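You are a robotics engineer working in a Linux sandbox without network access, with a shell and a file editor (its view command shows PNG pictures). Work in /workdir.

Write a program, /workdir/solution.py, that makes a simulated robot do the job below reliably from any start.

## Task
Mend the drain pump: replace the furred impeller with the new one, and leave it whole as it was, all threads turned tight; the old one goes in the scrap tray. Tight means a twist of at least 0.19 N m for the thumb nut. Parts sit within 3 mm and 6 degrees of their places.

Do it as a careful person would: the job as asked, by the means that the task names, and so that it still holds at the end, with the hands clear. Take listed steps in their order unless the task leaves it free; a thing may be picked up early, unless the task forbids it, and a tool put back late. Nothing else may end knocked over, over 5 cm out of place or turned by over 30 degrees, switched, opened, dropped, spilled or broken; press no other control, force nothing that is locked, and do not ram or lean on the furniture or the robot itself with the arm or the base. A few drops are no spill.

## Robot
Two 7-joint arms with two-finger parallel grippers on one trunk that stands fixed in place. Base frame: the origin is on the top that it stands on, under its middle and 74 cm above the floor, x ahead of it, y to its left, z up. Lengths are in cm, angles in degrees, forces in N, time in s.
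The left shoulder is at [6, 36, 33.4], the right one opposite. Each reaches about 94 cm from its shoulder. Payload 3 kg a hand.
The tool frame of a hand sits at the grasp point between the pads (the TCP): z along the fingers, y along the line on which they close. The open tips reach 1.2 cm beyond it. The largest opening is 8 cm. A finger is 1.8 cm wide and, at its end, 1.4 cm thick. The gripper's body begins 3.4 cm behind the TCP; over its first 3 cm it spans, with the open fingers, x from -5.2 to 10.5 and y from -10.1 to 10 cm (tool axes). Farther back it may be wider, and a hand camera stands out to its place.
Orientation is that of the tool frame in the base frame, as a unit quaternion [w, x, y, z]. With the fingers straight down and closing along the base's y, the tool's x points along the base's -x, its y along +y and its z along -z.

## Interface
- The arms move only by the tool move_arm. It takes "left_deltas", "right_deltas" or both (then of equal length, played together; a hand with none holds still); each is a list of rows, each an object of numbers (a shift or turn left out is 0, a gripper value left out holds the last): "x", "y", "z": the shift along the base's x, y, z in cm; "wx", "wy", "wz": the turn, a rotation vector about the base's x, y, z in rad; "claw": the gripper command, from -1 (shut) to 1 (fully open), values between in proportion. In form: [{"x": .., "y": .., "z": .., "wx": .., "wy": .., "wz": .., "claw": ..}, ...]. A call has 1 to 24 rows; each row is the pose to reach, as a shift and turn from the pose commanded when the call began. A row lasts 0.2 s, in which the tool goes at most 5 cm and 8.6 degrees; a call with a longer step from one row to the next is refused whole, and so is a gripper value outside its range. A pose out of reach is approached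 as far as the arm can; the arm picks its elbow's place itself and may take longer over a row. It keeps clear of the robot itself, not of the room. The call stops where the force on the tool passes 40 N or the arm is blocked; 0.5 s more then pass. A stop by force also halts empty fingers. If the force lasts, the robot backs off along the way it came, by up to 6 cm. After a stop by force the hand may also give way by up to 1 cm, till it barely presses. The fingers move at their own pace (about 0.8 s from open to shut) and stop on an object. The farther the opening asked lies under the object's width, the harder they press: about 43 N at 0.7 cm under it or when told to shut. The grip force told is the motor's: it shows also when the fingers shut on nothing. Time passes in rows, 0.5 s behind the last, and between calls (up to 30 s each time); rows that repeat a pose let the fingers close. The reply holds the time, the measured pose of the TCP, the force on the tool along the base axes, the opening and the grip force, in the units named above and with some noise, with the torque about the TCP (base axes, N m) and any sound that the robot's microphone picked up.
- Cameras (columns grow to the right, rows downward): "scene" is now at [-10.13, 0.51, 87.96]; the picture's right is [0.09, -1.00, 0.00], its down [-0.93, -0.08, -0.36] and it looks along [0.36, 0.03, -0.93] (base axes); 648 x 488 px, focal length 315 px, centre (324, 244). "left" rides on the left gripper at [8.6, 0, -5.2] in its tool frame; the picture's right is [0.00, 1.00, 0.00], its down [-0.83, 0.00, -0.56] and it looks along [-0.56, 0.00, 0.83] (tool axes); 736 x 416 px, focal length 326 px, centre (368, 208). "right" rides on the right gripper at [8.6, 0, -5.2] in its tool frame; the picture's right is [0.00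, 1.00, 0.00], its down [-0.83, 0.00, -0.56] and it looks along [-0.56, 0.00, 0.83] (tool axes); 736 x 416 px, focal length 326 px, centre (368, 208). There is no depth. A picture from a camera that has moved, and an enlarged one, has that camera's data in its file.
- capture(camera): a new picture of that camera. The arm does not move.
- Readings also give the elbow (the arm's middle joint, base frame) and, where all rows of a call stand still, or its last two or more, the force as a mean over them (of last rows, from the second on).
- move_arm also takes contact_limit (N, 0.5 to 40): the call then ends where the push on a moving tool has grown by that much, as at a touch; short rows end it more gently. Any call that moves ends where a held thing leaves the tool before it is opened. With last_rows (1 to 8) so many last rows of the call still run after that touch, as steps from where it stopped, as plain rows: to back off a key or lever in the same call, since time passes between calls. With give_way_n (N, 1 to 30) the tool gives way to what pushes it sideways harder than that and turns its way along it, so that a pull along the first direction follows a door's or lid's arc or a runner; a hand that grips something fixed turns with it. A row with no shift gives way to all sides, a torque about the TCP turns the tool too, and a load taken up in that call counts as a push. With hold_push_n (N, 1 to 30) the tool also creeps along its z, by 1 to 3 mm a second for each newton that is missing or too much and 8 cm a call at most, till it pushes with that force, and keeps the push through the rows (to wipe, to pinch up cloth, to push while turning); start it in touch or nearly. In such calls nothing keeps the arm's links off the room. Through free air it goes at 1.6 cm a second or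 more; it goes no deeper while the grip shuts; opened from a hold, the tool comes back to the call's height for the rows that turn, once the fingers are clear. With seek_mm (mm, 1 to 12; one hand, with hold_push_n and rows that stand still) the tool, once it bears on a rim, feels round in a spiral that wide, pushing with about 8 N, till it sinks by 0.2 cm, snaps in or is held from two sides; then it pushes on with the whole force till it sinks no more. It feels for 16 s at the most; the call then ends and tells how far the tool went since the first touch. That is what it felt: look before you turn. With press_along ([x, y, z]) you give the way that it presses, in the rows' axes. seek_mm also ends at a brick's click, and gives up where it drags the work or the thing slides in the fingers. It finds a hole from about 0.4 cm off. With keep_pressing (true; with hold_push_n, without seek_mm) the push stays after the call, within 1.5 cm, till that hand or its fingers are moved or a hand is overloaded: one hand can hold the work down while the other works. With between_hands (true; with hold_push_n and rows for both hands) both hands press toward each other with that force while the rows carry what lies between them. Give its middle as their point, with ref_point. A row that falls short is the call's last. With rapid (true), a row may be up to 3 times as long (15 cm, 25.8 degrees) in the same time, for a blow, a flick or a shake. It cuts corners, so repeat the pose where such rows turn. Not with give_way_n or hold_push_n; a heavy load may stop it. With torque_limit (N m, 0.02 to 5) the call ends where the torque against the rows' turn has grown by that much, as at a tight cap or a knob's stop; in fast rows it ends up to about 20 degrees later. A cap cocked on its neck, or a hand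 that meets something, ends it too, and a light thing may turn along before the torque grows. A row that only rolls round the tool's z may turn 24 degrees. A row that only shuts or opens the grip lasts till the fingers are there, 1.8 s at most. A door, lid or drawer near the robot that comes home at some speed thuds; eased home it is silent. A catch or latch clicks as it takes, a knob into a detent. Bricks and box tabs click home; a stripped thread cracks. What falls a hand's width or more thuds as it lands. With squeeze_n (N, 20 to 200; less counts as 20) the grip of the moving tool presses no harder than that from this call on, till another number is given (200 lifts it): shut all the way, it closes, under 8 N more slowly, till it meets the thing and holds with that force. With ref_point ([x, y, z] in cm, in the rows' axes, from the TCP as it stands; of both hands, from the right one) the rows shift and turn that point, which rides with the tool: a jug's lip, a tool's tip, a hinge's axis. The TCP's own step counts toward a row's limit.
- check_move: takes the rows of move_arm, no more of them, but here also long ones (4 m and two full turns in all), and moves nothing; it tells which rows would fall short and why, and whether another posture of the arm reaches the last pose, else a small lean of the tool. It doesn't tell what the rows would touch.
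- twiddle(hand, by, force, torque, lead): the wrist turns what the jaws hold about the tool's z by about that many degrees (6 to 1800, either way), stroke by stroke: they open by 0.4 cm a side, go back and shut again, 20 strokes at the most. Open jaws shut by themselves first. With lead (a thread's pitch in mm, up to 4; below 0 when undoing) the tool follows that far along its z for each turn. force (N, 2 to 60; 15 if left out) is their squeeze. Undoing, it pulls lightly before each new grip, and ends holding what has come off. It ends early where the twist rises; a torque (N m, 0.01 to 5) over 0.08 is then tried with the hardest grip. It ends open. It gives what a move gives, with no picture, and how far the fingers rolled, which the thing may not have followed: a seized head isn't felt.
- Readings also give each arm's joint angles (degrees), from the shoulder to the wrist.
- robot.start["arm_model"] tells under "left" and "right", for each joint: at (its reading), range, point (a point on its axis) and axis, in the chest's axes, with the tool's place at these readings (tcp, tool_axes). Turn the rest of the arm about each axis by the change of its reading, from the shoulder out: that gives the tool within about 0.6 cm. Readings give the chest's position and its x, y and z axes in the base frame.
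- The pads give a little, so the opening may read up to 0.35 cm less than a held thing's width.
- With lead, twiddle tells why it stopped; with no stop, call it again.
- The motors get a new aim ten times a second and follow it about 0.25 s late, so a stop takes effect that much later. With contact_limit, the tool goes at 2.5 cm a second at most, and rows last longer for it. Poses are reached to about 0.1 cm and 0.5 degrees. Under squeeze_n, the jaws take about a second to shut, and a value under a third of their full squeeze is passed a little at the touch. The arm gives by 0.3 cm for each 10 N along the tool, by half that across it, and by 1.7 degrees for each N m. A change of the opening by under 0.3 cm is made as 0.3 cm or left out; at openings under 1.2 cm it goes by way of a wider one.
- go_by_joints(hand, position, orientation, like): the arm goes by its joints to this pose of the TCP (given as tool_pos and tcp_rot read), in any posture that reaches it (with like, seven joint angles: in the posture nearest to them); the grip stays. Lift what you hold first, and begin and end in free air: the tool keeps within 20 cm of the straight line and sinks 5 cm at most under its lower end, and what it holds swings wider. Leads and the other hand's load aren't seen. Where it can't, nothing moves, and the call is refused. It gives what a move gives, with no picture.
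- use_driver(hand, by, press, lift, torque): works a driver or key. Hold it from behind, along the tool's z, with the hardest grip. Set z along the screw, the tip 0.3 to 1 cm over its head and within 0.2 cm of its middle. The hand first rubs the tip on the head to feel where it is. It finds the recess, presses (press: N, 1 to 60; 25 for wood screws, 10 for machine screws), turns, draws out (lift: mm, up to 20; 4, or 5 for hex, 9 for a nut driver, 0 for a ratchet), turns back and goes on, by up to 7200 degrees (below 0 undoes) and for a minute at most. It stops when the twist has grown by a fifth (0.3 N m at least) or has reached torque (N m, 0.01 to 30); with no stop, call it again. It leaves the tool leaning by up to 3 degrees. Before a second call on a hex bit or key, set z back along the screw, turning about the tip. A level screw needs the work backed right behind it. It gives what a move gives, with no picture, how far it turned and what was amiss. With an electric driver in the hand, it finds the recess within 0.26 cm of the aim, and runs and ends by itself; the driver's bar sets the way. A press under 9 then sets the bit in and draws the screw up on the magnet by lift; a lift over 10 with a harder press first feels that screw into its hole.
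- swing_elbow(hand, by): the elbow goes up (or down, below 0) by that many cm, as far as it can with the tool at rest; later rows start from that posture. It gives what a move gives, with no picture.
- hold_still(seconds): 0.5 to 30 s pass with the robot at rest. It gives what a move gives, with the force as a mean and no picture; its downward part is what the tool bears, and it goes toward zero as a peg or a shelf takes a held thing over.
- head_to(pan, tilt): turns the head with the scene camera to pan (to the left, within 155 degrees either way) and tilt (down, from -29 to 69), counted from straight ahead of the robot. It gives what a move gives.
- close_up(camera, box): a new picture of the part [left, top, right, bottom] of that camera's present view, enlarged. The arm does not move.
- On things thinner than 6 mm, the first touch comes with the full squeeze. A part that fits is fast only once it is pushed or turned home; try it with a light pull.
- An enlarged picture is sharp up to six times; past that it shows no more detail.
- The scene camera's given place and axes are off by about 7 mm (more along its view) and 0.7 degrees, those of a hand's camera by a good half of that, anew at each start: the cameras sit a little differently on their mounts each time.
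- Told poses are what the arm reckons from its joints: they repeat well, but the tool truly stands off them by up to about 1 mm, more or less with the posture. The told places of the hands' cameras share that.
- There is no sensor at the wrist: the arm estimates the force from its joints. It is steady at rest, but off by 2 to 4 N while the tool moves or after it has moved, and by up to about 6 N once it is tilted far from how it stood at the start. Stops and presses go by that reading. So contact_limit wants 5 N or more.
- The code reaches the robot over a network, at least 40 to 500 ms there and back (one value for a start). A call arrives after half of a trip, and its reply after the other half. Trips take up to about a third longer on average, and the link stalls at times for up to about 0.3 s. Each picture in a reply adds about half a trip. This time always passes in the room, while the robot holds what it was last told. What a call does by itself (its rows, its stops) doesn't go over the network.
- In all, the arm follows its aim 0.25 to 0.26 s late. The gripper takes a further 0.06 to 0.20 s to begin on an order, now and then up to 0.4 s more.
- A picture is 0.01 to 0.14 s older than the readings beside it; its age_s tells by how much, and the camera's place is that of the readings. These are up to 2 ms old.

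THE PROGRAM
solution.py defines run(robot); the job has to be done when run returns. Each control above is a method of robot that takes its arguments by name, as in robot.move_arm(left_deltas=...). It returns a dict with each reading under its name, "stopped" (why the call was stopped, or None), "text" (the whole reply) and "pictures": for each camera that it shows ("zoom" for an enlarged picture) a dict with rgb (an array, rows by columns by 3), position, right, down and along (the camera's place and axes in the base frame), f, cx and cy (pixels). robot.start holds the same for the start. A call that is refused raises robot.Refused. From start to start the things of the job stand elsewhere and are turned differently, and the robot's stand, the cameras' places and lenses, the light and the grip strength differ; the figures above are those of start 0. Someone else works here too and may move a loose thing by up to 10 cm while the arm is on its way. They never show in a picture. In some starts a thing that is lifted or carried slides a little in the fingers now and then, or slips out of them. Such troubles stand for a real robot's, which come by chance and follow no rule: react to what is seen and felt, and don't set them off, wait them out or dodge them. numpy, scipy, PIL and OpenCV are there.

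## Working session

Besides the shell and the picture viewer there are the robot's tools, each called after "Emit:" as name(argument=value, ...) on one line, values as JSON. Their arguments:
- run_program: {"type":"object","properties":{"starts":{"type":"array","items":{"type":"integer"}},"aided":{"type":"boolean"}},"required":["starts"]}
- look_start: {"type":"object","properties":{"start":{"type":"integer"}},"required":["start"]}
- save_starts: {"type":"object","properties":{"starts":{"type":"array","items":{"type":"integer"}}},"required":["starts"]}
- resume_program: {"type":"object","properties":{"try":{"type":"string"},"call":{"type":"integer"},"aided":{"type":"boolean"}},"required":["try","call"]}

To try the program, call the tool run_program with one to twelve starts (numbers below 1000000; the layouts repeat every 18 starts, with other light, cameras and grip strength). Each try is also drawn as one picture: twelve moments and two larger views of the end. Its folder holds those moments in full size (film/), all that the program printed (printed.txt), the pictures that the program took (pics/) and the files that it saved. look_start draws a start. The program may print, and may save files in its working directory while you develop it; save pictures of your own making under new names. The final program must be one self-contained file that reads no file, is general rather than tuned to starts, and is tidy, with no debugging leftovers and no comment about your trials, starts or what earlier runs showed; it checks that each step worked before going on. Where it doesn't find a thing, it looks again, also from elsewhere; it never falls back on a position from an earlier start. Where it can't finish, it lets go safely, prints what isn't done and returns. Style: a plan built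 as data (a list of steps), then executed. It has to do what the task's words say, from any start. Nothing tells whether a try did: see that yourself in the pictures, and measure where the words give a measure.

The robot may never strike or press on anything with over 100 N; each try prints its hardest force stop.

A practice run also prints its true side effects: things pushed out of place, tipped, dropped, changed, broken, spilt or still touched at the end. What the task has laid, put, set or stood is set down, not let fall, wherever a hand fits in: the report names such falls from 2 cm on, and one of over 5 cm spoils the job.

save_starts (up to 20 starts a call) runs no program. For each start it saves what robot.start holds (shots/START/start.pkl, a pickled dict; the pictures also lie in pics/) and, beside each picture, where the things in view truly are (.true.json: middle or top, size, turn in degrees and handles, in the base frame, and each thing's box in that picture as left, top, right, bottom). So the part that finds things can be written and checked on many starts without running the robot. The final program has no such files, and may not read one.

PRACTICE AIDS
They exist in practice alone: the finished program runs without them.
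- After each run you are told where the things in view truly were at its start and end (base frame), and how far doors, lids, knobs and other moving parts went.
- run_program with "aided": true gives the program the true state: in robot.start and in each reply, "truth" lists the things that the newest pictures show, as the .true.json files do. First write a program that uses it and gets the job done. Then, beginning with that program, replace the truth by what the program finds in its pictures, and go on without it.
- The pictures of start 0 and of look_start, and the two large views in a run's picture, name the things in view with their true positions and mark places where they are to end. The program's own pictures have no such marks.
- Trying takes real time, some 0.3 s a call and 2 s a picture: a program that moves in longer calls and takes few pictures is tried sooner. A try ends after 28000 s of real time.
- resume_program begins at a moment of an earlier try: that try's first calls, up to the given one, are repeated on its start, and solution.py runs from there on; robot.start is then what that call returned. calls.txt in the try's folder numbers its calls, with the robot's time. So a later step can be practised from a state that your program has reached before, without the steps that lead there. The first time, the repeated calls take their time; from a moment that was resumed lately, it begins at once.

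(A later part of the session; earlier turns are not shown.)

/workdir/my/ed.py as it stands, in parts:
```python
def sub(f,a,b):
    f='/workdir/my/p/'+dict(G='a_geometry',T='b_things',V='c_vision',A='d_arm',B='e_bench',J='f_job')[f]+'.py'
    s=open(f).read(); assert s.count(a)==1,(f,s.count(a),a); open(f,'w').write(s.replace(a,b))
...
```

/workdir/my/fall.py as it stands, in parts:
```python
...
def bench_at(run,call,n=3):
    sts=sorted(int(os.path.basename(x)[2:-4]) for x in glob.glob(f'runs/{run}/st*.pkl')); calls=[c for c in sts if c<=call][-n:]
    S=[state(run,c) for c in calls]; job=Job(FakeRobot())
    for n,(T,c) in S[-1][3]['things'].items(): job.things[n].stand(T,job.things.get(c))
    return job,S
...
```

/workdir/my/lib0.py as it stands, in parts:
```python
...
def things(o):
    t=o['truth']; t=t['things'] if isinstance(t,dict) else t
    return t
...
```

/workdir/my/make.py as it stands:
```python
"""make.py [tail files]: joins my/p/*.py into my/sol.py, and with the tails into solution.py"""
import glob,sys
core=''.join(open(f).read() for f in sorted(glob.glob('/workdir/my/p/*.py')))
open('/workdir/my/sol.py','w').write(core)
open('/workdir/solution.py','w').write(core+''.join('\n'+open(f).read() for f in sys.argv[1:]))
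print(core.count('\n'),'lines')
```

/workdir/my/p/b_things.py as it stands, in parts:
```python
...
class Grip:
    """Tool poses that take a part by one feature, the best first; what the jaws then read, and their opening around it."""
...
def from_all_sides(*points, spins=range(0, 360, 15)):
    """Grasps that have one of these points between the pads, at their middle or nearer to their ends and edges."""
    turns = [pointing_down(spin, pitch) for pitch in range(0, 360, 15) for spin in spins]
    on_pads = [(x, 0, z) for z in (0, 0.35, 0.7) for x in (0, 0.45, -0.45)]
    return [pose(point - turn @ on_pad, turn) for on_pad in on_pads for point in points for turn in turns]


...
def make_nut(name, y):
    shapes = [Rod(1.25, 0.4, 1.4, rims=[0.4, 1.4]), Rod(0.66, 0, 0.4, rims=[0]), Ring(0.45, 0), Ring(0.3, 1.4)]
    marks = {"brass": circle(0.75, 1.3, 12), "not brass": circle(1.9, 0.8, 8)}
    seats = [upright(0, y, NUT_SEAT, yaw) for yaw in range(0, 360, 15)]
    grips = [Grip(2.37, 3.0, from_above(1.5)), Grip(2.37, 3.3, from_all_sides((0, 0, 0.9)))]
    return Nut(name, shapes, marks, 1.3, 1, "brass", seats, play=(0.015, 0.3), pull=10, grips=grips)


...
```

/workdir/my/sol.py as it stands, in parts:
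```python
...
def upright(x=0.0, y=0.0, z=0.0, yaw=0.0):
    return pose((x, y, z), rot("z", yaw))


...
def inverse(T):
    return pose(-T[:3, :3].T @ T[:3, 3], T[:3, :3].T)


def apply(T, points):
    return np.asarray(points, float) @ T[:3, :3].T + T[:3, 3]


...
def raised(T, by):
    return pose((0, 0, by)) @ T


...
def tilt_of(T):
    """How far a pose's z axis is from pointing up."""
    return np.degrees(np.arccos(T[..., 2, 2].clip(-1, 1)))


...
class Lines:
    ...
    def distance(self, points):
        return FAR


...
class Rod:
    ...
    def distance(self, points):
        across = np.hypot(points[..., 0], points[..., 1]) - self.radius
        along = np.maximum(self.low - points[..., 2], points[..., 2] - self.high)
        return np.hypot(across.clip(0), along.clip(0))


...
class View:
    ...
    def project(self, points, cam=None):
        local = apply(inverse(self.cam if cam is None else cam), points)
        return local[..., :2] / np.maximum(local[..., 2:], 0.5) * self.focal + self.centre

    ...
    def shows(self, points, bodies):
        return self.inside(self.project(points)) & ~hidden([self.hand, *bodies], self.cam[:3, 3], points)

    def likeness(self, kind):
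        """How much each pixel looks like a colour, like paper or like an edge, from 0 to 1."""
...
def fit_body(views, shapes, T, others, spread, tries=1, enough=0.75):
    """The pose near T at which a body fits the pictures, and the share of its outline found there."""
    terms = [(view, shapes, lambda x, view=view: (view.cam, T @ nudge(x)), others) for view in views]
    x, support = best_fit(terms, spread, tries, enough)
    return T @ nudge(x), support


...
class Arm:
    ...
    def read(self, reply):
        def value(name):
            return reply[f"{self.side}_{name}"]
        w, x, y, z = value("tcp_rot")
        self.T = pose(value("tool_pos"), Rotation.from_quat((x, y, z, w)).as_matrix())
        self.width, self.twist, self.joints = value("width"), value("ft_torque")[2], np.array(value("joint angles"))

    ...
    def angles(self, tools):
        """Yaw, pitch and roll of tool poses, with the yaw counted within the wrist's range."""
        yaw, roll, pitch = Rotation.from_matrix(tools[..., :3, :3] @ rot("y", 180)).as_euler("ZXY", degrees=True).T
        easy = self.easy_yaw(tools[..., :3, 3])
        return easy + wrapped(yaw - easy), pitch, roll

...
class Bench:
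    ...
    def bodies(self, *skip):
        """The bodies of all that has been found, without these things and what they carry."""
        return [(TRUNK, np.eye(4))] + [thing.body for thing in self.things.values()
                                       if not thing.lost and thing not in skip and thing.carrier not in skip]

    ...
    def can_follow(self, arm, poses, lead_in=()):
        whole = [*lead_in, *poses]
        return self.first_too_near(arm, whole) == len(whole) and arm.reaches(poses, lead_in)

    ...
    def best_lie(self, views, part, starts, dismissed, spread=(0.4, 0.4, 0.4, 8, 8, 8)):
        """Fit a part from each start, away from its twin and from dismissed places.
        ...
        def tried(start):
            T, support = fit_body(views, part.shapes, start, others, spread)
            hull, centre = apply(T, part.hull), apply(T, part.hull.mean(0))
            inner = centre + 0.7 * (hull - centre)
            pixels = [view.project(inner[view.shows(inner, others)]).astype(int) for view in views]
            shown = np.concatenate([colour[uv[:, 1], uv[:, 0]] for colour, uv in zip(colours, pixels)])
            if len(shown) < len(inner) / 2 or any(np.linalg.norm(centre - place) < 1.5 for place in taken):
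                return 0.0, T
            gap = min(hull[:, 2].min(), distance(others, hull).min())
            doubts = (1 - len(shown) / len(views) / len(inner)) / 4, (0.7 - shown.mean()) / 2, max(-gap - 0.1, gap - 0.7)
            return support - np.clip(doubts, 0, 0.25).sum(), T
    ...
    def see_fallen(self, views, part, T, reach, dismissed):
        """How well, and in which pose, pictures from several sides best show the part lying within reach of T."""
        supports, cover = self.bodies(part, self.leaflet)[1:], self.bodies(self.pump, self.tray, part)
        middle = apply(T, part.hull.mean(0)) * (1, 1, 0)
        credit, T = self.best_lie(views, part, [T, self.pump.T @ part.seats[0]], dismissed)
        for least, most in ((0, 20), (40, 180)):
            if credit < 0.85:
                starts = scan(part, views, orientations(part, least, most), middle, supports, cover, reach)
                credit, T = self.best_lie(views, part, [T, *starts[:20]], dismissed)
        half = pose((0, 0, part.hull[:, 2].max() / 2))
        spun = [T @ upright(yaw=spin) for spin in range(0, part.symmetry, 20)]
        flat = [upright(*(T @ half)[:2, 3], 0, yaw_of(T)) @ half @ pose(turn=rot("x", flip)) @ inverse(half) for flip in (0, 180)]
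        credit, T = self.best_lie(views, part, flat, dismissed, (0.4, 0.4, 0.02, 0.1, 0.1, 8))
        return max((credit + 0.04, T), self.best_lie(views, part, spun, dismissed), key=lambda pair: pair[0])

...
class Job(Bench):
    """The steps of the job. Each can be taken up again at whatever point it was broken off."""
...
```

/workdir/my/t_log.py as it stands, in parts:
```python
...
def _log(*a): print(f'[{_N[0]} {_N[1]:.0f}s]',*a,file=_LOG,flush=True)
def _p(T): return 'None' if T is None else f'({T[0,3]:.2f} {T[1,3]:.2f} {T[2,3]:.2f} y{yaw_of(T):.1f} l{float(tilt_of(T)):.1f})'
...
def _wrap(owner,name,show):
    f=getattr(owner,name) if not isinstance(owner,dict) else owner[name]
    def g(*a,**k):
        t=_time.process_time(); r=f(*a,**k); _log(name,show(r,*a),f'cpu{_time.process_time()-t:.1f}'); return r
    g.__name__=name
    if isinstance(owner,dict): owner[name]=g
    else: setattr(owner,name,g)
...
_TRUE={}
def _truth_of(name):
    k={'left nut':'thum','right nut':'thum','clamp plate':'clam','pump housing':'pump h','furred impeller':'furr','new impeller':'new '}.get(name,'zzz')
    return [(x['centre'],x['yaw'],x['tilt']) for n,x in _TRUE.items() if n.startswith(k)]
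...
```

```bash
cd /workdir && cat my/p/f_job.py
```

```text
# ---------------------------------------------------------------- handling the parts

SHUT, FULL_SQUEEZE, NUT_SQUEEZE = 0.0, 200, 40
BEARING_TWIST, TIGHT_TWIST, PRESS_HOME, PRESS_FIT = 0.29, 0.24, 30, 1.0
LEAST_STROKE, MOST_TURNING = 39, 2 * 360 * THREAD_LENGTH / THREAD_PITCH
REGRIPS, SHOVE = 6, 9


def missing(part, complaint):
    """The trouble of a part that isn't where it was believed to be; it will be searched for."""
    part.lost = True
    return Trouble(f"the {part.name} {complaint}")


def grasp_costs(part):
    """How poor each grasp of the part's present grip is: infinite where the hand would run into the part itself."""
    grip = part.grip
    tools, cost = part.T @ grip.grasps, np.linspace(0, 12, len(grip.grasps)) + 15 * part.grips.index(grip)
    open_ = np.flatnonzero(np.isfinite(leaning_cost(tools)) & (room_below(tools, grip.opening) > 0))
    for rise, opening in ((0, grip.width + 0.3), (0.6, grip.opening), (1.2, grip.opening), (2, grip.opening), (3, grip.opening)):
        middles, radii = hand_balls(opening)
        open_ = open_[(distance([part.body], apply_all(raised(tools[open_], rise), middles)) - radii).min(1) > -0.05]
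    cost[np.setdiff1d(range(len(cost)), open_)] = np.inf
    if not part.level:
        rests = np.array([most_upright(part, grasp) for grasp in grip.grasps[open_]]).reshape(-1, 4, 4)
        cost[open_] += tilt_of(rests) / 2 + 8 * apply_all(rests, part.hull)[..., 2].min(1)
    return cost


class Job(Bench):
    """The steps of the job. Each can be taken up again at whatever point it was broken off."""

    def in_hand(self, part):
        return part.carrier in self.arms

    def check_jaws(self, part):
        if abs(self.worker.width - part.grip.width) > 0.3:
            raise Trouble(f"the jaws don't hold the {part.name}")

    def check_hold(self, view, part):
        """Make sure that the part is still in the hand, and note how it sits there and whether it has slid."""
        self.check_jaws(part)
        across = unit(np.cross((0, 1, 0), apply(part.offset, part.hull.mean(0)) - CAMERA_MOUNT[:3, 3]))

        def shifted(x):
            return nudge(np.r_[x[0] * across + (0, x[1], 0), x[2:]]) @ part.offset
        term = (view, part.shapes, lambda x: (view.cam, view.tool @ shifted(x)), [])
        x, support = best_fit([term], (0.05, 0.03, 0.2, 0.5, 8), 8, 0.82)
        if support > 0.65 and abs(x[0]) < 0.06 and abs(x[3]) < 1.5:
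            part.offset = shifted(x)
            return
        part.askew = True
        term = (view, part.shapes, lambda x: (view.cam, view.tool @ nudge(x) @ part.offset), [])
        x, support = best_fit([term], (0.25, 0.03, 0.7, 0.5, 8, 2), 100, 0.85)
        if support > SEEN:
            part.offset = nudge(x) @ part.offset

    # ---- taking

    def go_over(self, part, goals=None, carrier=None):
        """Bring an open hand over a part, if possible for a grasp that can leave it at one of the goals.
        Gives the grasp, or None."""
        options = []
        for grip in part.grips[:1] if part.carrier is self.pump or goals is not None else part.grips:
            part.grip, grasps = grip, grip.grasps
            own = grasp_costs(part)
            for arm in self.arms:
                cost = own + 25 * (arm is not self.worker)
                open_ = np.isfinite(cost)
                cost[open_] += self.effort_to_work(arm, part.T @ grasps[open_], part, part.carrier)
                open_ = np.isfinite(cost)
                if goals is not None:
                    there = (goals[:, None] @ grasps[open_]).reshape(-1, 4, 4)
                    cost[open_] += self.effort_to_work(arm, there, part, carrier).reshape(len(goals), -1).min(0)
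                if np.isfinite(cost).any():
                    options.append((arm, grip, cost))
        for arm, grip, cost in sorted(options, key=lambda option: option[2].min()):
            part.grip = grip
            self.put_to_work(arm)
            best = self.go_over_easiest(arm, part.T @ grip.grasps, cost, grip.opening)
            if best is not None:
                return grip.grasps[best]
        return None if goals is None else self.go_over(part)

    def shove(self, part):
        """Push a part that no hand can close on toward more room, with the jaws shut."""
        hull, ways = apply(part.T, part.hull), circle(1, 0, 16)
        gaps = distance(self.bodies(part), hull + (0, 0, 0.65) + np.arange(1, SHOVE)[:, None, None, None] * ways[:, None]).min(2)
        ways, gains = ways[gaps.min(0) > 0], gaps[-1, gaps.min(0) > 0].clip(0, 8)
        behind = part.centre * (1, 1, 0) + ways * (((hull - part.centre) @ ways.T).min(0)[:, None] - 2.2)
        hands = np.array(from_above(max(0, hull[:, 2].min()) + 1.4))
        tools = np.array([pose(place) @ hands for place in behind]).reshape(-1, 4, 4)
        ways, gains = (np.repeat(column, len(hands), axis=0) for column in (ways, gains))
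        for arm in sorted(self.arms, key=lambda arm: arm is not self.worker):
            cost = leaning_cost(tools) - 5 * gains + sum(self.effort(arm, raised(tools, rise), SHUT) / 6 for rise in (0, 3, HOVER))
            for length in np.linspace(0, SHOVE, 4)[1:]:
                pushed = tools.copy()
                pushed[:, :3, 3] += length * ways
                cost += self.effort(arm, pushed, SHUT, [part]) / 6
            if np.isfinite(cost).any():
                self.put_to_work(arm)
                best = self.go_over_easiest(arm, tools, cost, SHUT)
                if best is not None:
                    arm.refused.append(tools[best])
                    if not arm.come_down(tools[best]):
                        arm.feel_to(pose(SHOVE * ways[best]) @ tools[best], limit=10)
                    arm.feel_to(raised(arm.aim, HOVER))
                    part.lost = True
                    self.search(part)
                    return
        raise missing(part, "is out of the hands' reach")

    def hover_over(self, part, goals, carrier):
        """Bring an open hand over the part where it truly is; gives the grasp."""
        for _ in range(6):
            grasp, arm = self.go_over(part, goals if part.level else None, carrier), self.worker
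            if part.carrier is self.pump:
                if grasp is None:
                    raise Trouble(f"no hand can get at the {part.name}")
                if not self.see_on_pump(arm.look(), part):
                    raise missing(part, "isn't seen on the pump")
            elif grasp is None:
                self.shove(part)
            elif not self.see_loose(arm.look(), part):
                self.search(part)
            if grasp is not None and is_near(raised(part.T @ grasp, HOVER), arm.aim, 0.7, 6):
                return grasp
        raise missing(part, "isn't where it was seen")

    def seize(self, part, goals=None, carrier=None):
        grasp, arm = self.hover_over(part, goals, carrier), self.worker
        if arm.come_down(part.T @ grasp):
            if not is_near(arm.T, part.T @ grasp, 0.3, 3):
                arm.refused.append(part.T @ grasp)
                raise missing(part, "has something in the fingers' way")
            arm.move([raised(arm.T, 0.15)])
        T, support = self.fit_part(arm.look(), part, part.T)
        if support < SEEN or not is_near(T, part.T, 0.25, 6):
            raise missing(part, "isn't between the fingers")
        part.stand(T, part.carrier)
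        arm.jaws(SHUT, squeeze_n=FULL_SQUEEZE)
        self.check_jaws(part)

    def lift(self, part):
        """Lift the part that the jaws have closed on, which has centred it between them."""
        arm = self.worker
        held, clear = inverse(arm.aim) @ part.T, raised(arm.aim, HOVER)
        held[1, 3] = 0
        if arm.feel_to(raised(arm.aim, 2.5), limit=part.pull):
            raise missing(part, "doesn't come free")
        part.carrier, part.offset, part.askew = arm, held, not part.level or part.grip is not part.grips[0]
        arm.move(stretch(arm.aim, clear, 1.5))
        self.check_jaws(part)

    def pick_up(self, part, goals=None, carrier=None):
        if not self.in_hand(part):
            self.seize(part, goals, carrier)
            self.lift(part)

    # ---- leaving

    def bring_over(self, part, places, carrier, extra=0.0):
        """Hold the part over the easiest of these poses on a carrier (None: the bench), having looked at both.
        Gives the tool pose at which it would be there, or None if this hold can't take it to any."""
        arm, extra = self.worker, extra + np.zeros(len(places))

        def tools():
            return (carrier.T if carrier else np.eye(4)) @ places @ inverse(part.offset)

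        for _ in range(6):
            if part.askew and carrier is self.pump:
                return None
            cost, open_ = extra.copy(), np.isfinite(extra)
            cost[open_] += self.effort_to_work(arm, tools()[open_], part, carrier)
            best = self.go_over_easiest(arm, tools(), cost)
            if best is None:
                return None
            view = arm.look()
            self.check_hold(view, part)
            if carrier is self.pump:
                self.refresh_pump(view)
                ready = not part.askew
            elif carrier is self.tray:
                ready = self.see_loose(view, self.tray)
                if not ready:
                    self.search(self.tray)
            else:
                ready = self.bareness([view], places[[best], :3, 3] * (1, 1, 0), part.radius + 1)[0] >= 0
                if not ready:
                    extra[apart(places, places[best])[0] < 2 * part.radius + 1] = np.inf
            if ready and is_near(raised(tools()[best], HOVER), arm.aim, 1.0 if carrier else 2.5, 6):
                return tools()[best]
        raise Trouble(f"the {part.name} can't be brought over its place")

    def lower(self, part, tool, carrier, early=0.0):
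        """Lower the held part till it touches, which should be with the tool at this pose or so much higher."""
        arm = self.worker
        arm.come_down(tool, min(1.0 if part.askew else 0.45, room_below(tool, part.grip.opening)) - early, limit=6)
        self.check_jaws(part)
        if arm.T[2, 3] - tool[2, 3] > early + (0.25 if carrier is self.pump else 1.5):
            part.askew = True
            raise Trouble(f"the {part.name} catches on the way down")

    def let_go(self, part, T, carrier):
        """Open the jaws, draw back, and see how the part has come to rest; on the pump, that has to be on its seat."""
        arm = self.worker
        part.stand(T, carrier)
        arm.jaws(part.grip.opening)
        back = arm.aim @ pose((0, 0, 0 if part.level else -3))
        arm.move(stretch(arm.aim, back, 1.5) + stretch(back, raised(back, HOVER), 1.5))
        if carrier is self.pump:
            if not (self.see_on_pump(arm.look(), part) and is_near(part.seats, part.offset, 0.22, 4).any()):
                raise missing(part, "doesn't sit in its place")
        elif not (part.level and self.see_loose(arm.look(), part, reach=2)):
            part.lost = True
            self.search(part)

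    def put(self, part, tool, carrier):
        self.lower(part, tool, carrier)
        self.let_go(part, tool @ part.offset, carrier)

    def set_aside(self, part, goals=None, carrier=None):
        """Leave the held part on the bench near the pump, where a hand that can take it on to the goals reaches it."""
        spots, room = self.free_spots(part)
        cost = np.where(room < 3, np.inf, apart(spots, self.pump.T)[0] / 4 + (6 - room).clip(0))
        rest = most_upright(part, inverse(part.offset))
        if tilt_of(rest) > 0:
            cost += 3 * (12 - room).clip(0)
        elif goals is not None:
            grasps = part.grips[0].grasps
            onward = {arm: self.effort_to_work(arm, (goals[:, None] @ grasps).reshape(-1, 4, 4), part, carrier) for arm in self.arms}
            arm = min(onward, key=lambda arm: onward[arm].min() + 10 * (arm is not self.worker))
            again = spots.reshape(-1, 4, 4) @ grasps[onward[arm].argmin() % len(grasps)]
            cost += self.effort_to_work(arm, again, part, None).reshape(cost.shape).min(1, keepdims=True).clip(0, 200)
        tool = self.bring_over(part, spots.reshape(-1, 4, 4) @ rest, None, cost.ravel())
        if tool is None:
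            raise Trouble(f"there is no room to put the {part.name} down")
        self.put(part, tool, None)

    def carry(self, part, places, carrier):
        """Bring the part over one of these poses on a carrier, changing the hold on the bench if need be."""
        for _ in range(REGRIPS):
            self.pick_up(part, carrier.T @ places, carrier)
            tool = self.bring_over(part, places, carrier)
            if tool is not None:
                return tool
            self.set_aside(part, carrier.T @ places, carrier)
        raise Trouble(f"no hold takes the {part.name} to the {carrier.name}")

    # ---- turning nuts

    def stroke_ends(self, nut):
        """The free swing, shortened to what the robot can follow from the tool's present yaw."""
        arm, ends = self.worker, []
        for end in self.free_swing(arm, nut):
            poses = rolling(arm.aim, end - arm.yaw, step=13)
            reached = min(arm.first_short(poses), self.first_too_near(arm, poses))
            ends.append(end if reached == len(poses) else arm.yaw + (end - arm.yaw) * max(0, reached - 1) / len(poses))
        if ends[1] - ends[0] < LEAST_STROKE:
            arm.refused.append(arm.aim)
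            raise Trouble(f"the hand has no room to turn the {nut.name}")
        return ends

    def turn_nut(self, nut, to_yaw, **options):
        """One stroke, with the hand following the thread. Gives True where a limit among the options ended it."""
        arm, from_yaw, out = self.worker, self.worker.yaw, nut.thread_left

        def out_at(yaw):
            return np.clip(out + THREAD_PITCH * (yaw - from_yaw) / 360, 0, THREAD_LENGTH)
        stopped = arm.move(rolling(arm.aim, to_yaw - from_yaw, out_at(to_yaw) - out), **options)
        nut.offset = raised(nut.seats[0], out_at(arm.yaw))
        return stopped

    def regrip(self, nut, at_yaw):
        arm = self.worker
        arm.jaws(nut.grip.opening)
        over = raised(nut.tool(arm.yaw), 0.3)
        arm.move([over, *rolling(over, at_yaw - arm.yaw), nut.tool(at_yaw)])
        arm.jaws(SHUT, squeeze_n=NUT_SQUEEZE)
        self.check_jaws(nut)

    def is_threaded(self):
        """Try the nut in the jaws with a light pull."""
        arm, height = self.worker, self.worker.T[2, 3]
        rest = raised(arm.aim, height - arm.aim[2, 3])
        arm.move([raised(rest, 0.33)] * 2)
        gone = arm.T[2, 3] - height
        arm.move([rest])
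        return gone < 0.13

    def holds_twist(self, nut):
        """Turn on in small steps till the twist reads high, and measure it by what goes when the jaws open."""
        arm = self.worker
        for _ in range(LEAST_STROKE // 3):
            arm.move(rolling(arm.aim, -3) * 2)
            if arm.twist > BEARING_TWIST:
                break
        twist = arm.twist
        arm.move([arm.aim] * 3, nut.grip.opening)
        return twist - arm.twist > TIGHT_TWIST

    def screw_off(self, nut):
        """Turn the nut in the jaws up its stud till it is free."""
        low, high = self.stroke_ends(nut)
        for _ in range(math.ceil(MOST_TURNING / (high - low))):
            self.turn_nut(nut, high)
            if nut.thread_left > THREAD_LENGTH - THREAD_PITCH and not self.is_threaded():
                return
            self.regrip(nut, low)
        raise Trouble(f"the {nut.name} doesn't come off")

    def catch_thread(self, nut, low, high):
        """Turn the nut on the stud's tip under a light push till it holds."""
        arm = self.worker
        for _ in range(1 + math.ceil(720 / (high - low))):
            arm.move([raised(arm.aim, -0.12)], squeeze_n=NUT_SQUEEZE)
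            arm.move(rolling(arm.aim, low - arm.yaw), torque_limit=BEARING_TWIST)
            if self.is_threaded():
                return
            self.regrip(nut, high)
        raise missing(nut, "doesn't catch its thread")

    def screw_down(self, nut):
        """Turn the nut in the jaws down its stud till it is tight."""
        arm, (low, high) = self.worker, self.stroke_ends(nut)
        self.catch_thread(nut, low, high)
        for _ in range(6 + math.ceil(MOST_TURNING / (high - low))):
            if arm.yaw - low < LEAST_STROKE:
                self.regrip(nut, high)
            from_yaw = arm.yaw
            bears = self.turn_nut(nut, low, torque_limit=BEARING_TWIST)
            if nut.thread_left < 0.01 or bears and (nut.thread_left < 0.12 or from_yaw - arm.yaw < 30):
                self.regrip(nut, max(arm.yaw, low + LEAST_STROKE))
                if self.holds_twist(nut):
                    return
                self.regrip(nut, high)
        raise Trouble(f"the {nut.name} doesn't come tight")

    # ---- the steps

    def get_ready(self):
        if not self.carried_by(self.pump):
            self.survey()
        tools = self.pump.T @ np.array([pose((0, 0, NUT_SEAT), pointing_down(yaw)) for yaw in range(0, 360, 15)])
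        self.put_to_work(min(self.arms, key=lambda arm: self.effort(arm, tools, 4, [self.pump]).clip(0, 30).mean()))

    def take_off(self, part):
        """Take a part off the pump and leave it standing on the bench."""
        for _ in range(REGRIPS):
            self.pick_up(part)
            self.set_aside(part)
            if part.level:
                return
        raise Trouble(f"the {part.name} doesn't stay standing")

    def unscrew(self, nut):
        if nut.carrier is self.pump:
            self.seize(nut)
            self.screw_off(nut)
            self.lift(nut)
        self.take_off(nut)

    def look_at(self, thing):
        self.search(thing)

    def scrap(self, part):
        if part.carrier is self.tray and self.go_over(part) is None:
            return
        places = itertools.product((-2.4, 0, 2.4), (-0.9, 0, 0.9), [TRAY_FLOOR], range(0, 360, 30))
        self.put(part, self.carry(part, np.array([upright(*place) for place in places]), self.tray), self.tray)
        if part.carrier is not self.tray:
            raise Trouble(f"the {part.name} isn't in the tray")

    def press_on(self, part):
        tool = self.carry(part, part.seats, self.pump)
        arm, goal = self.worker, tool @ part.offset
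        self.lower(part, tool, self.pump, early=PRESS_FIT)
        arm.move([arm.aim] * 12, hold_push_n=PRESS_HOME)
        goal = raised(goal, max(0, arm.T[2, 3] - tool[2, 3]))
        arm.move([raised(arm.aim, 0.03 * PRESS_HOME)] * 2)
        self.let_go(part, goal, self.pump)

    def seat(self, part):
        self.put(part, self.carry(part, part.seats, self.pump), self.pump)

    def screw_on(self, nut):
        if nut.carrier is self.pump:
            self.seize(nut)
        else:
            self.lower(nut, self.carry(nut, nut.seats, self.pump), self.pump, early=THREAD_LENGTH)
            nut.carrier, nut.offset = self.pump, raised(nut.seats[0], THREAD_LENGTH)
        self.screw_down(nut)
        self.let_go(nut, self.pump.T @ nut.seats[0], self.pump)

    def stand_clear(self):
        self.park(self.worker)

    # ---- when something goes wrong

    def recover(self):
        """Note a part that has left the hand, let go of what isn't being carried, and rise clear."""
        arm = self.worker
        if arm is None:
            return
        for part in self.carried_by(arm):
            if arm.width < part.grip.width - 0.3:
                part.stand(upright(*part.T[:2, 3]))
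                part.lost = True
        if not self.carried_by(arm):
            arm.jaws(min(8, max(arm.width + 0.6, 3)))
        arm.feel_to(raised(arm.aim, np.clip(20 - arm.aim[2, 3], 0.5, HOVER)), limit=15)

    def give_up(self):
        """Put down what the hand holds, if need be right where it is, and move away."""
        arm = self.worker
        if arm is None:
            return
        with contextlib.suppress(Trouble):
            for part in self.carried_by(arm):
                self.set_aside(part)
        with contextlib.suppress(Trouble):
            for part in self.carried_by(arm):
                arm.feel_to(raised(arm.aim, -part.T[2, 3]), step=0.2)
                self.let_go(part, part.T, None)
        with contextlib.suppress(Trouble):
            self.stand_clear()


# ---------------------------------------------------------------- the plan

PLAN = [
    (Job.get_ready,),
    (Job.unscrew, "left nut"),
    (Job.unscrew, "right nut"),
    (Job.take_off, "clamp plate"),
    (Job.take_off, "pump housing"),
    (Job.look_at, "scrap tray"),
    (Job.scrap, "furred impeller"),
    (Job.look_at, "new impeller"),
    (Job.press_on, "new impeller"),
    (Job.seat, "pump housing"),
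    (Job.seat, "clamp plate"),
    (Job.screw_on, "left nut"),
    (Job.screw_on, "right nut"),
    (Job.stand_clear,),
]
ATTEMPTS = 7


def title(step):
    return " ".join([step[0].__name__.replace("_", " "), *step[1:]])


def attempt(job, step):
    """Do one step, taking it up again after trouble; gives whether it is done."""
    action, things = step[0], [job.things[name] for name in step[1:]]
    for arm in job.arms:
        arm.refused.clear()
    for _ in range(ATTEMPTS):
        try:
            for thing in things:
                if thing.lost:
                    job.search(thing)
            action(job, *things)
            return True
        except Trouble as trouble:
            print(f"{title(step)}: {trouble}")
            with contextlib.suppress(Trouble):
                job.recover()
    return False


def run(robot):
    job = Job(robot)
    for done, step in enumerate(PLAN):
        if not attempt(job, step):
            job.give_up()
            print("Not done:", ", ".join(map(title, PLAN[done:])))
            return
    print("The pump is mended.")
```

```bash
cd /workdir && cat my/t_log.py; echo ------; cat my/t_drop.py; echo ------; cat my/fall.py; echo -----; cat /tmp/t.py; echo ----; cat my/lg.sh my/tr.sh my/ed.py
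```

```text
# ---- development hooks
import time as _time, pickle as _pickle
_LOG=open('log.txt','w'); _N=[0,0.0]; _JOB=[]
def _log(*a): print(f'[{_N[0]} {_N[1]:.0f}s]',*a,file=_LOG,flush=True)
def _p(T): return 'None' if T is None else f'({T[0,3]:.2f} {T[1,3]:.2f} {T[2,3]:.2f} y{yaw_of(T):.1f} l{float(tilt_of(T)):.1f})'
class _Robot:
    def __init__(s,r): s._r=r; s.start=r.start; s.Refused=r.Refused
    def __getattr__(s,n):
        f=getattr(s._r,n)
        def g(**k):
            o=f(**k); _N[0]+=1; _N[1]=o.get('time',_N[1])
            if n=='move_arm':
                h='left' if 'left_deltas' in k else 'right'; rows=k[h+'_deltas']; opt={a:b for a,b in k.items() if 'deltas' not in a}
                extra=[l for l in o['text'].split('\n') if not l.startswith(('left_','right_','time','chest','head','stop','right joints','left joints'))]
                _log('  mv',h[0],len(rows),opt or '',o[h+'_tool_pos'],'F',o.get(h+'_mean force',o[h+'_contact_force']),'Tz',o[h+'_ft_torque'][2],'w',o[h+'_width'],'g',o[h+'_gripper_force'],'j',[round(o[h+'_joint angles'][i]) for i in (0,1,2,6)],'e',round(o[h+'_elbow'][2]),(o['stopped'] or '')[11:110],extra or '')
            elif n=='check_move' and 'short' in o['text']: _log('  ck',o['text'][:200].replace('\n',' '))
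            elif n=='capture':
                _log('  pic')
                if 'truth' in o and _JOB and _JOB[0].worker:
                    t=o['truth']; t=t['things'] if isinstance(t,dict) else t; a=_JOB[0].worker
                    for x in t:
                        if 'centre' in x: _TRUE[x['name']]=x
                        if 'centre' in x and x['name'][:4] in ('thum','clam','pump','new ','furr') and (np.linalg.norm(x['centre']-a.T[:3,3]-a.T[:3,2]*4)<4.5 or x['tilt']>3) and 'box' not in x['name']: _log('     true',x['name'],x['centre'],'in tool',apply(inverse(a.T),x['centre']).round(2),x['yaw'],x['tilt'])
            return o
        return g
def _wrap(owner,name,show):
    f=getattr(owner,name) if not isinstance(owner,dict) else owner[name]
    def g(*a,**k):
        t=_time.process_time(); r=f(*a,**k); _log(name,show(r,*a),f'cpu{_time.process_time()-t:.1f}'); return r
    g.__name__=name
    if isinstance(owner,dict): owner[name]=g
    else: setattr(owner,name,g)
_wrap(globals(),'sweep',lambda r,t,*a:f'{t.name} {_p(r[0])} {r[1]:.2f}')
_wrap(globals(),'best_fit',lambda r,*a:f'{np.round(r[0],2).tolist()} {r[1]:.2f}')
for _n in ('see_on_pump','see_loose'): _wrap(Bench,_n,lambda r,s,v,t,*a:f'{t.name} {r} {_p(t.T)}')
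_wrap(Bench,'refresh_pump',lambda r,s,*a:_p(s.pump.T))
_wrap(Bench,'calibrate',lambda r,s,a:f'{a.side} {_p(s.pump.T)} {a.fix[:3,3].round(3)} {Rotation.from_matrix(a.fix[:3,:3]).as_rotvec(degrees=True).round(3)}')
_wrap(Job,'check_hold',lambda r,s,v,p:f'{p.name} askew={p.askew} {_p(p.offset)}')
_wrap(Job,'choose',lambda r,s,p,*a:f'{p.name} {r is not None and (s.worker.side,p.grips.index(p.grip),np.round(s.worker.angles(p.T@r)),round(float(tilt_of(most_upright(p,r)))))}')
_wrap(Job,'stroke_ends',lambda r,*a:np.round(r))
_look0=Arm.look
def _look(s):
    v=_look0(s)
    if _JOB: _pickle.dump(dict(tool=s.T,fix=s.fix,width=s.width,things={n:(t.T,getattr(t.carrier,'name',getattr(t.carrier,'side',None))) for n,t in _JOB[0].things.items() if t.offset is not None}),open(f'st{_N[0]:03d}.pkl','wb'))
    return v
Arm.look=_look
_init0=Job.__init__
def _init(s,r): _init0(s,r); _JOB.append(s)
Job.__init__=_init
_rec0=Job.recover
def _rec(s):
    import sys; _log('!!!! TROUBLE',sys.exc_info()[1]); _rec0(s)
Job.recover=_rec
def _step(f):
    def g(job,*a): _log('====',f.__name__,*[t.name for t in a]); return f(job,*a)
    g.__name__=f.__name__; return g
PLAN[:]=[(_step(f),*n) for f,*n in PLAN]
_run0=run
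def run(robot): _run0(_Robot(robot))
_TRUE={}
def _truth_of(name):
    k={'left nut':'thum','right nut':'thum','clamp plate':'clam','pump housing':'pump h','furred impeller':'furr','new impeller':'new '}.get(name,'zzz')
    return [(x['centre'],x['yaw'],x['tilt']) for n,x in _TRUE.items() if n.startswith(k)]
_wrap(Bench,'see_fallen',lambda r,s,v,t,*a:f'{t.name} {r} {_p(t.T)} on {getattr(t.carrier,"name",None)} TRUE {_truth_of(t.name)}')
------
# ---- development: practice drops
_SALT,_P,_TILT=1,0.6,0.0
_rng=[]; _done=set(); _phase=['']
_move0=Arm.move; _travel0=Bench.travel; _lift0=Job.lift
_armed=[None]
def _drop(arm,poses,k):
    part=_JOB[0].carried_by(arm)[0]
    if k: _move0(arm,poses[:k])if k<3 else _move0(arm,poses[:k-2])
    some=poses[max(0,k-2) if k>=3 else k:k+3] or [arm.aim]
    some=some+[some[-1]]*3
    rows=arm.rows(some); r=next(iter(rows.values()))
    for x in r[1:]: x['claw']=min(1,(arm.width+2)/4-1)
    arm.read(arm.robot.move_arm(**rows)); arm.aim=arm.T
    _move0(arm,[arm.aim],0)
    _log('DROPPED',part.name,_p(part.T))
    raise Trouble('practice drop')
def _move(s,poses,opening=None,**o):
    if _armed[0] and not o and _JOB[0].carried_by(s) and opening is None:
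        rng=_rng[0]; mode,n=_armed[0]
        if n>0: _armed[0]=(mode,n-1)
        else:
            _armed[0]=None
            if mode=='tilt':
                _move0(s,poses); T=s.aim
                for _ in range(30):
                    R=pointing_down(s.yaw+rng.uniform(-30,30),rng.choice([-1,1,1])*rng.uniform(45,80),rng.uniform(-50,50)); G=pose(T[:3,3]+(0,0,9),R)
                    way=stretch(T,raised(T,9))+stretch(raised(T,9),G)
                    if np.isfinite(_JOB[0].effort(s,np.array(way),s.width,_JOB[0].carried_by(s))).all() and s.can_follow(way): _move0(s,way); break
                _drop(s,[s.aim],0)
            _drop(s,poses,int(rng.integers(0,len(poses))))
    return _move0(s,poses,opening,**o)
Arm.move=_move
def _lift(s,part):
    if not _rng: _rng.append(np.random.default_rng([_SALT,int(abs(sum(s.arms[0].robot.start['pictures']['scene']['position']))*1000)]))
    key=(part.name,len([1 for p in s.parts if p.name=='new impeller' and p.carrier is s.pump]))
    _armed[0]=None
    if key not in _done:
        _done.add(key); u=_rng[0].random(3)
        if u[0]<_P: _armed[0]=('tilt',1) if u[1]<_TILT else ('plain',int(u[2]>0.2))
    _lift0(s,part)
Job.lift=_lift
------
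"""fall.py run:call:part ... : see_fallen offline on the three pictures up to that call"""
from show import *
class FakeRobot:
    Refused=KeyError
    def __init__(s): s.start=pickle.load(open('/workdir/shots/0/start.pkl','rb'))
def bench_at(run,call,n=3):
    sts=sorted(int(os.path.basename(x)[2:-4]) for x in glob.glob(f'runs/{run}/st*.pkl')); calls=[c for c in sts if c<=call][-n:]
    S=[state(run,c) for c in calls]; job=Job(FakeRobot())
    for n,(T,c) in S[-1][3]['things'].items(): job.things[n].stand(T,job.things.get(c))
    return job,S
def sheet(job,S,part,size=150):
    ims=[]
    for v,rgb,_,_ in S:
        sc=200/size; im=draw(v,[part.body],sc=sc,rgb=rgb,gain=1.3); u,w=(v.project(part.centre)*sc).astype(int); im=np.pad(im,((100,100),(100,100),(0,0)))
        u=np.clip(u,0,im.shape[1]-200); w=np.clip(w,0,im.shape[0]-200); ims.append(im[w:w+200,u:u+200])
    return ims
if __name__=='__main__':
    ims=[]
    for a in sys.argv[1:]:
        run,call,name=a.split(':'); run=run if '_' in run else '028_start'+run
        job,S=bench_at(run,int(call)); part=[p for p in job.parts if p.name.startswith(name)][0]; part.lost=True; t=time.time()
        views=[s[0] for s in S]; mid=np.mean([apply(v.cam,(0,0,29)) for v in views],0)*(1,1,0); part.stand(upright(*mid)); part.lost=True
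        sup,T=job.see_fallen(views,part,part.T,15,[]); job.note_lie(part,T); ok=''
        print(a,ok,part.centre,'tilt',round(float(tilt_of(part.T))),'yaw',round(yaw_of(part.T)),getattr(part.carrier,'name',None),f'{sup:.2f} {time.time()-t:.0f}s',flush=True)
        pickle.dump((part.T,getattr(part.carrier,'name',None)),open(f'/tmp/f_{run}_{call}.pkl','wb'))
        ims+=sheet(job,S,part,40+20*part.radius)
    grid(ims,6)
-----
import sys; sys.path.insert(0,'/workdir/my')
from sol import *
import time
for part in (make_nut('n',4.6),make_plate(),make_housing(),make_impeller('i','blue')):
  for name,turn in (('up',np.eye(3)),('x90',rot('x',90)),('y90',rot('y',90)),('x128',rot('x',128)),('x180',rot('x',180))):
    part.stand(pose((30,0,-(part.hull@turn[2]).min()),turn))
    out=[]
    for part.grip in part.grips:
        t=time.time(); c=grasp_costs(part); tools=part.T@part.grip.grasps
        lean=180-tilt_of(tools); c=c+leaning_cost(tools)
        k=c.argmin(); R=most_upright(part,part.grip.grasps[k])
        if np.isfinite(c[k]): out.append(f'n{np.isfinite(c).sum()} c{c[k]:.0f} lean{lean[k]:.0f} k{k*9//len(c)} ->{tilt_of(R):.0f} gap{apply(R,part.hull)[:,2].min():.1f} lean{180-tilt_of(R@part.grip.grasps[k]):.0f} {time.time()-t:.1f}s')
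        else: out.append('-')
    print(part.name[:7],name,' | '.join(out))
----
#!/bin/bash
# lg.sh run fromcall tocall [grep -v pattern]: compact log
awk -v a=$2 -v b=$3 '{n=substr($1,2)+0; if(n>=a&&n<=b) print}' runs/$1*/log.txt | grep -v "${4:-ZZZZ}" | sed -E "s/ cpu[0-9.]+//; s/'contact_limit'/cl/; s/'//g; s/  +/ /g; s/, /,/g" | cut -c1-${W:-170}
#!/bin/bash
# tr.sh run nth before after: log around the nth trouble
n=$(grep -n '!!!!' runs/$1/log.txt | sed -n "$2p" | cut -d: -f1); echo "--- $1"
sed -n "$((n-$3)),$((n+$4))p" runs/$1/log.txt | grep -v "${5:-ZZZZ}" | sed -E "s/ cpu[0-9.]+//; s/'contact_limit'/cl/; s/'//g; s/  +/ /g; s/, /,/g" | cut -c1-${W:-165}
def sub(f,a,b):
    f='/workdir/my/p/'+dict(G='a_geometry',T='b_things',V='c_vision',A='d_arm',B='e_bench',J='f_job')[f]+'.py'
    s=open(f).read(); assert s.count(a)==1,(f,s.count(a),a); open(f,'w').write(s.replace(a,b))
def between(f,a,b,new):
    f='/workdir/my/p/'+dict(G='a_geometry',T='b_things',V='c_vision',A='d_arm',B='e_bench',J='f_job')[f]+'.py'
    s=open(f).read(); assert s.count(a)==1,(f,s.count(a),a); i=s.index(a); j=s.index(b,i) if b else len(s); open(f,'w').write(s[:i]+new+s[j:])
```

```bash
cd /workdir && cat > /tmp/e.py <<'E'
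import sys; sys.path.insert(0,'/workdir/my')
from ed import *
sub('T','Grip(2.37, 3.3, from_all_sides((0, 0, 0.9)))','Grip(2.37, 3.3, from_all_sides((0, 0, 0.9), (0, 0, 0.55)))')
E
python3 /tmp/e.py && python3 my/make.py && python3 /tmp/t.py && cat my/show.py | head -40
```

```text
1644 lines
n up n120 c0 lean0 k0 ->0 gap0.0 lean0 0.0s | n216 c23 lean0 k6 ->0 gap0.0 lean0 0.1s
n x90 - | n96 c35 lean30 k6 ->5 gap0.4 lean55 0.2s
n y90 - | n96 c35 lean30 k6 ->5 gap0.4 lean55 0.2s
n x128 - | n182 c51 lean23 k3 ->50 gap0.3 lean55 0.3s
n x180 - | n216 c82 lean15 k6 ->110 gap0.0 lean55 0.3s
clamp p up n12 c0 lean0 k0 ->0 gap0.0 lean0 0.0s | n302 c15 lean0 k0 ->0 gap0.0 lean0 0.1s
clamp p x90 n4 c18 lean45 k6 ->0 gap0.0 lean45 0.0s | n457 c24 lean30 k0 ->5 gap0.0 lean55 0.5s
clamp p y90 - | n64 c33 lean30 k7 ->5 gap0.0 lean55 0.1s
clamp p x128 - | n391 c33 lean38 k0 ->20 gap0.0 lean70 0.5s
clamp p x180 - | n156 c59 lean45 k1 ->65 gap0.0 lean70 0.2s
pump ho up n168 c0 lean0 k0 ->0 gap0.0 lean0 0.0s | n1576 c15 lean0 k0 ->0 gap0.0 lean0 0.2s | n413 c37 lean15 k3 ->0 gap0.0 lean15 0.1s
pump ho x90 n6 c20 lean60 k6 ->0 gap0.0 lean30 0.0s | n178 c18 lean15 k0 ->0 gap0.0 lean75 0.2s | n40 c46 lean33 k6 ->0 gap0.2 lean60 0.1s
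pump ho y90 n6 c19 lean60 k5 ->0 gap0.0 lean30 0.0s | n128 c20 lean21 k0 ->0 gap0.0 lean75 0.2s | n80 c44 lean33 k5 ->0 gap0.0 lean60 0.1s
pump ho x128 - | - | n46 c59 lean40 k6 ->25 gap0.0 lean65 0.1s
pump ho x180 - | - | n913 c74 lean30 k0 ->75 gap0.0 lean75 1.1s
i up n144 c0 lean0 k0 ->0 gap0.0 lean0 0.0s | -
i x90 n1 c26 lean45 k8 ->10 gap-0.0 lean35 0.0s | n156 c32 lean30 k0 ->5 gap1.1 lean55 0.2s
i y90 n1 c24 lean45 k7 ->10 gap0.0 lean35 0.0s | n156 c32 lean30 k0 ->5 gap1.1 lean55 0.2s
i x128 - | n176 c45 lean23 k0 ->50 gap0.0 lean55 0.2s
i x180 - | n1344 c69 lean30 k0 ->95 gap0.0 lean55 1.4s
"""show.py run cols call[:bodies] ...: pictures of a try with the beliefs (before the picture was used) drawn in"""
from off import *
import os
def state(run,call):
    st=pickle.load(open(f'runs/{run}/st{call:03d}.pkl','rb')); sts=sorted(int(os.path.basename(x)[2:-4]) for x in glob.glob(f'runs/{run}/st*.pkl')); fs=sorted((x for x in glob.glob(f'runs/{run}/pics/*.png') if '/000_' not in x),key=lambda x:int(os.path.basename(x).split('_')[0])); f=fs[sts.index(call)-len(sts)]
    p=pic(f); told=pose(p['position'],Rotation.from_matrix(np.array([p['right'],p['down'],p['along']]).T).as_matrix()); v=View(p,st.get('tool',told@inverse(CAMERA_MOUNT))[:3,3],st['width'],st['fix'])
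    things={t.name:t for t in (make_pump(),make_tray(),make_leaflet(),make_nut('left nut',4.6),make_nut('right nut',-4.6),make_plate(),make_housing(),make_impeller('furred impeller','tan'),make_impeller('new impeller','blue'))}
    for n,(T,c) in st['things'].items(): things[n].stand(T); things[n].on=c
    return v,p['rgb'],{n:t for n,t in things.items() if t.offset is not None},st
if __name__=='__main__':
    ims=[]
    for c in sys.argv[3:]:
        v,rgb,th,_=state(sys.argv[1],int(c)); sc=float(os.environ.get('SC',1))
        im=draw(v,[] if os.environ.get('RAW') else [t.body for t in th.values()],sc=sc,rgb=rgb,gain=float(os.environ.get('GAIN',1.2))); cv2.putText(im,c,(5,20),0,.7,(255,255,0),2); ims.append(im)
    grid(ims,int(sys.argv[2]))
```

```bash
cd /workdir && cat > /tmp/u.py <<'E'
import sys; sys.path.insert(0,'/workdir/my')
from fall import *
for run,call in (('028_start4',210),('028_start11',282)):
    job,S=bench_at(run,call); part=job.things['furred impeller']; views=[s[0] for s in S]
    print(run,[ (n,getattr(t.carrier,'name',None)) for n,t in job.things.items()][3:])
    part.lost=True
    others=job.bodies(part); colours=[v.likeness(part.colour) for v in views]
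    for dz in (0,0.45,0.9):
      for yaw in (0,20,40):
        start=raised(job.pump.T@part.seats[0],dz)@upright(yaw=yaw)
        T,support=fit_body(views,part.shapes,start,others,(0.4,0.4,0.4,8,8,8))
        hull,centre=apply(T,part.hull),apply(T,part.hull.mean(0)); inner=centre+0.7*(hull-centre)
        pixels=[v.project(inner[v.shows(inner,others)]).astype(int) for v in views]
        shown=np.concatenate([c[uv[:,1],uv[:,0]] for c,uv in zip(colours,pixels)])
        gap=min(hull[:,2].min(),distance(others,hull).min())
        print(dz,yaw,(inverse(job.pump.T)@T)[:3,3].round(2),round(float(tilt_of(T))),round(support,2),'shown',round(len(shown)/len(inner)/len(views),2),'col',shown.mean().round(2),'gap',round(gap,2))
E
python3 /tmp/u.py
```

```text
028_start4 [('left nut', None), ('right nut', None), ('clamp plate', None), ('pump housing', None), ('furred impeller', None), ('new impeller', None)]
0 0 [-0.04 -0.01  7.72] 2 0.49 shown 1.0 col 1.0 gap 0.39
0 20 [-0.14 -0.1   8.01] 9 0.51 shown 1.0 col 1.0 gap 0.46
0 40 [-0.04 -0.14  7.99] 8 0.54 shown 1.0 col 1.0 gap 0.44
0.45 0 [-0.01 -0.11  8.6 ] 4 0.8 shown 1.0 col 1.0 gap 0.96
0.45 20 [-0.01 -0.11  8.59] 4 0.77 shown 1.0 col 1.0 gap 0.96
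0.45 40 [-0.   -0.11  8.59] 4 0.8 shown 1.0 col 1.0 gap 0.96
0.9 0 [-0.01 -0.11  8.6 ] 4 0.8 shown 1.0 col 1.0 gap 0.96
0.9 20 [-0.01 -0.11  8.6 ] 4 0.79 shown 1.0 col 1.0 gap 0.97
0.9 40 [-0.   -0.11  8.6 ] 4 0.8 shown 1.0 col 1.0 gap 0.97
028_start11 [('left nut', None), ('right nut', None), ('clamp plate', None), ('pump housing', None), ('furred impeller', None), ('new impeller', None)]
0 0 [-0.01  0.08  8.12] 10 0.55 shown 1.0 col 1.0 gap 0.59
0 20 [-0.06 -0.12  8.23] 7 0.54 shown 1.0 col 1.0 gap 0.64
0 40 [-0.11  0.07  7.85] 6 0.54 shown 1.0 col 1.0 gap 0.41
0.45 0 [-0.02 -0.08  8.69] 10 0.8 shown 1.0 col 1.0 gap 1.03
0.45 20 [-0.03 -0.07  8.61] 9 0.69 shown 1.0 col 1.0 gap 0.97
0.45 40 [-0.04 -0.09  8.6 ] 9 0.69 shown 1.0 col 1.0 gap 0.95
0.9 0 [-0.02 -0.08  8.69] 10 0.8 shown 1.0 col 1.0 gap 1.04
0.9 20 [-0.02 -0.08  8.69] 10 0.8 shown 1.0 col 1.0 gap 1.04
0.9 40 [-0.02 -0.08  8.68] 10 0.79 shown 1.0 col 1.0 gap 1.03
```

```bash
cd /workdir && cat > /tmp/e.py <<'E'
import sys; sys.path.insert(0,'/workdir/my')
from ed import *
sub('B',"gap = min(hull[:, 2].min(), distance(others, hull).min())","gap = min(hull[:, 2].min(), distance(others, np.vstack([hull, T[:3, 3]])).min())")
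sub('B',"        credit, T = self.best_lie(views, part, [T, self.pump.T @ part.seats[0]], dismissed)\n",
"        credit, T = self.best_lie(views, part, [T, *(raised(self.pump.T @ part.seats[0], by) for by in (0, 0.8))], dismissed)\n")
s=open('/workdir/my/t_log.py').read()
s=s.replace("_wrap(Job,'choose',","_wrap(Job,'go_over',")
s=s.replace("_wrap(Bench,'see_fallen',lambda r,s,v,t,*a:f'{t.name} {r} {_p(t.T)} on {getattr(t.carrier,\"name\",None)} TRUE {_truth_of(t.name)}')",
"_wrap(Bench,'see_fallen',lambda r,s,v,t,T,reach,d:f'{t.name} reach{reach} {r[0]:.2f} {_p(r[1])} TRUE {_truth_of(t.name)}')\n_wrap(Bench,'note_lie',lambda r,s,t,T:f'{t.name} {_p(t.T)} on {getattr(t.carrier,\"name\",None)}')\n_shove0=Job.shove\ndef _shove(s,p): _log('SHOVE',p.name,_p(p.T)); _shove0(s,p)\nJob.shove=_shove\n_wrap(Job,'bring_over',lambda r,s,p,pl,c,*a:f'{p.name} {getattr(c,\"name\",None)} {None if r is None else (_p(r@p.offset),np.round(s.worker.angles(r)))}')")
s=s.replace("if 'centre' in x: _TRUE[x['name']]=x","if 'centre' in x: _TRUE[x['name']+(str(sum(y['name']==x['name'] for y in t[:[id(z) for z in t].index(id(x))])))]=x")
open('/workdir/my/t_log.py','w').write(s)
s=open('/workdir/my/t_drop.py').read()
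s=s.replace("s.can_follow(way)","_JOB[0].can_follow(s,way)")
open('/workdir/my/t_drop.py','w').write(s)
E
python3 /tmp/e.py && python3 my/make.py && python3 my/fall.py 4:210:furr 11:282:furr && tail -8 my/t_log.py | cut -c1-200
```

```text
1644 lines
4:210:furr  [31.01  2.02  9.5 ] tilt 0 yaw -1 pump 0.79 16s
11:282:furr  [31.13  7.13  9.59] tilt 10 yaw 0 None 0.80 15s
    k={'left nut':'thum','right nut':'thum','clamp plate':'clam','pump housing':'pump h','furred impeller':'furr','new impeller':'new '}.get(name,'zzz')
    return [(x['centre'],x['yaw'],x['tilt']) for n,x in _TRUE.items() if n.startswith(k)]
_wrap(Bench,'see_fallen',lambda r,s,v,t,T,reach,d:f'{t.name} reach{reach} {r[0]:.2f} {_p(r[1])} TRUE {_truth_of(t.name)}')
_wrap(Bench,'note_lie',lambda r,s,t,T:f'{t.name} {_p(t.T)} on {getattr(t.carrier,"name",None)}')
_shove0=Job.shove
def _shove(s,p): _log('SHOVE',p.name,_p(p.T)); _shove0(s,p)
Job.shove=_shove
_wrap(Job,'bring_over',lambda r,s,p,pl,c,*a:f'{p.name} {getattr(c,"name",None)} {None if r is None else (_p(r@p.offset),np.round(s.worker.angles(r)))}')
```

```bash
cd /workdir && python3 my/make.py my/t_log.py && python3 -c "
import ast;ast.parse(open('solution.py').read())"
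```

```text
1644 lines
```

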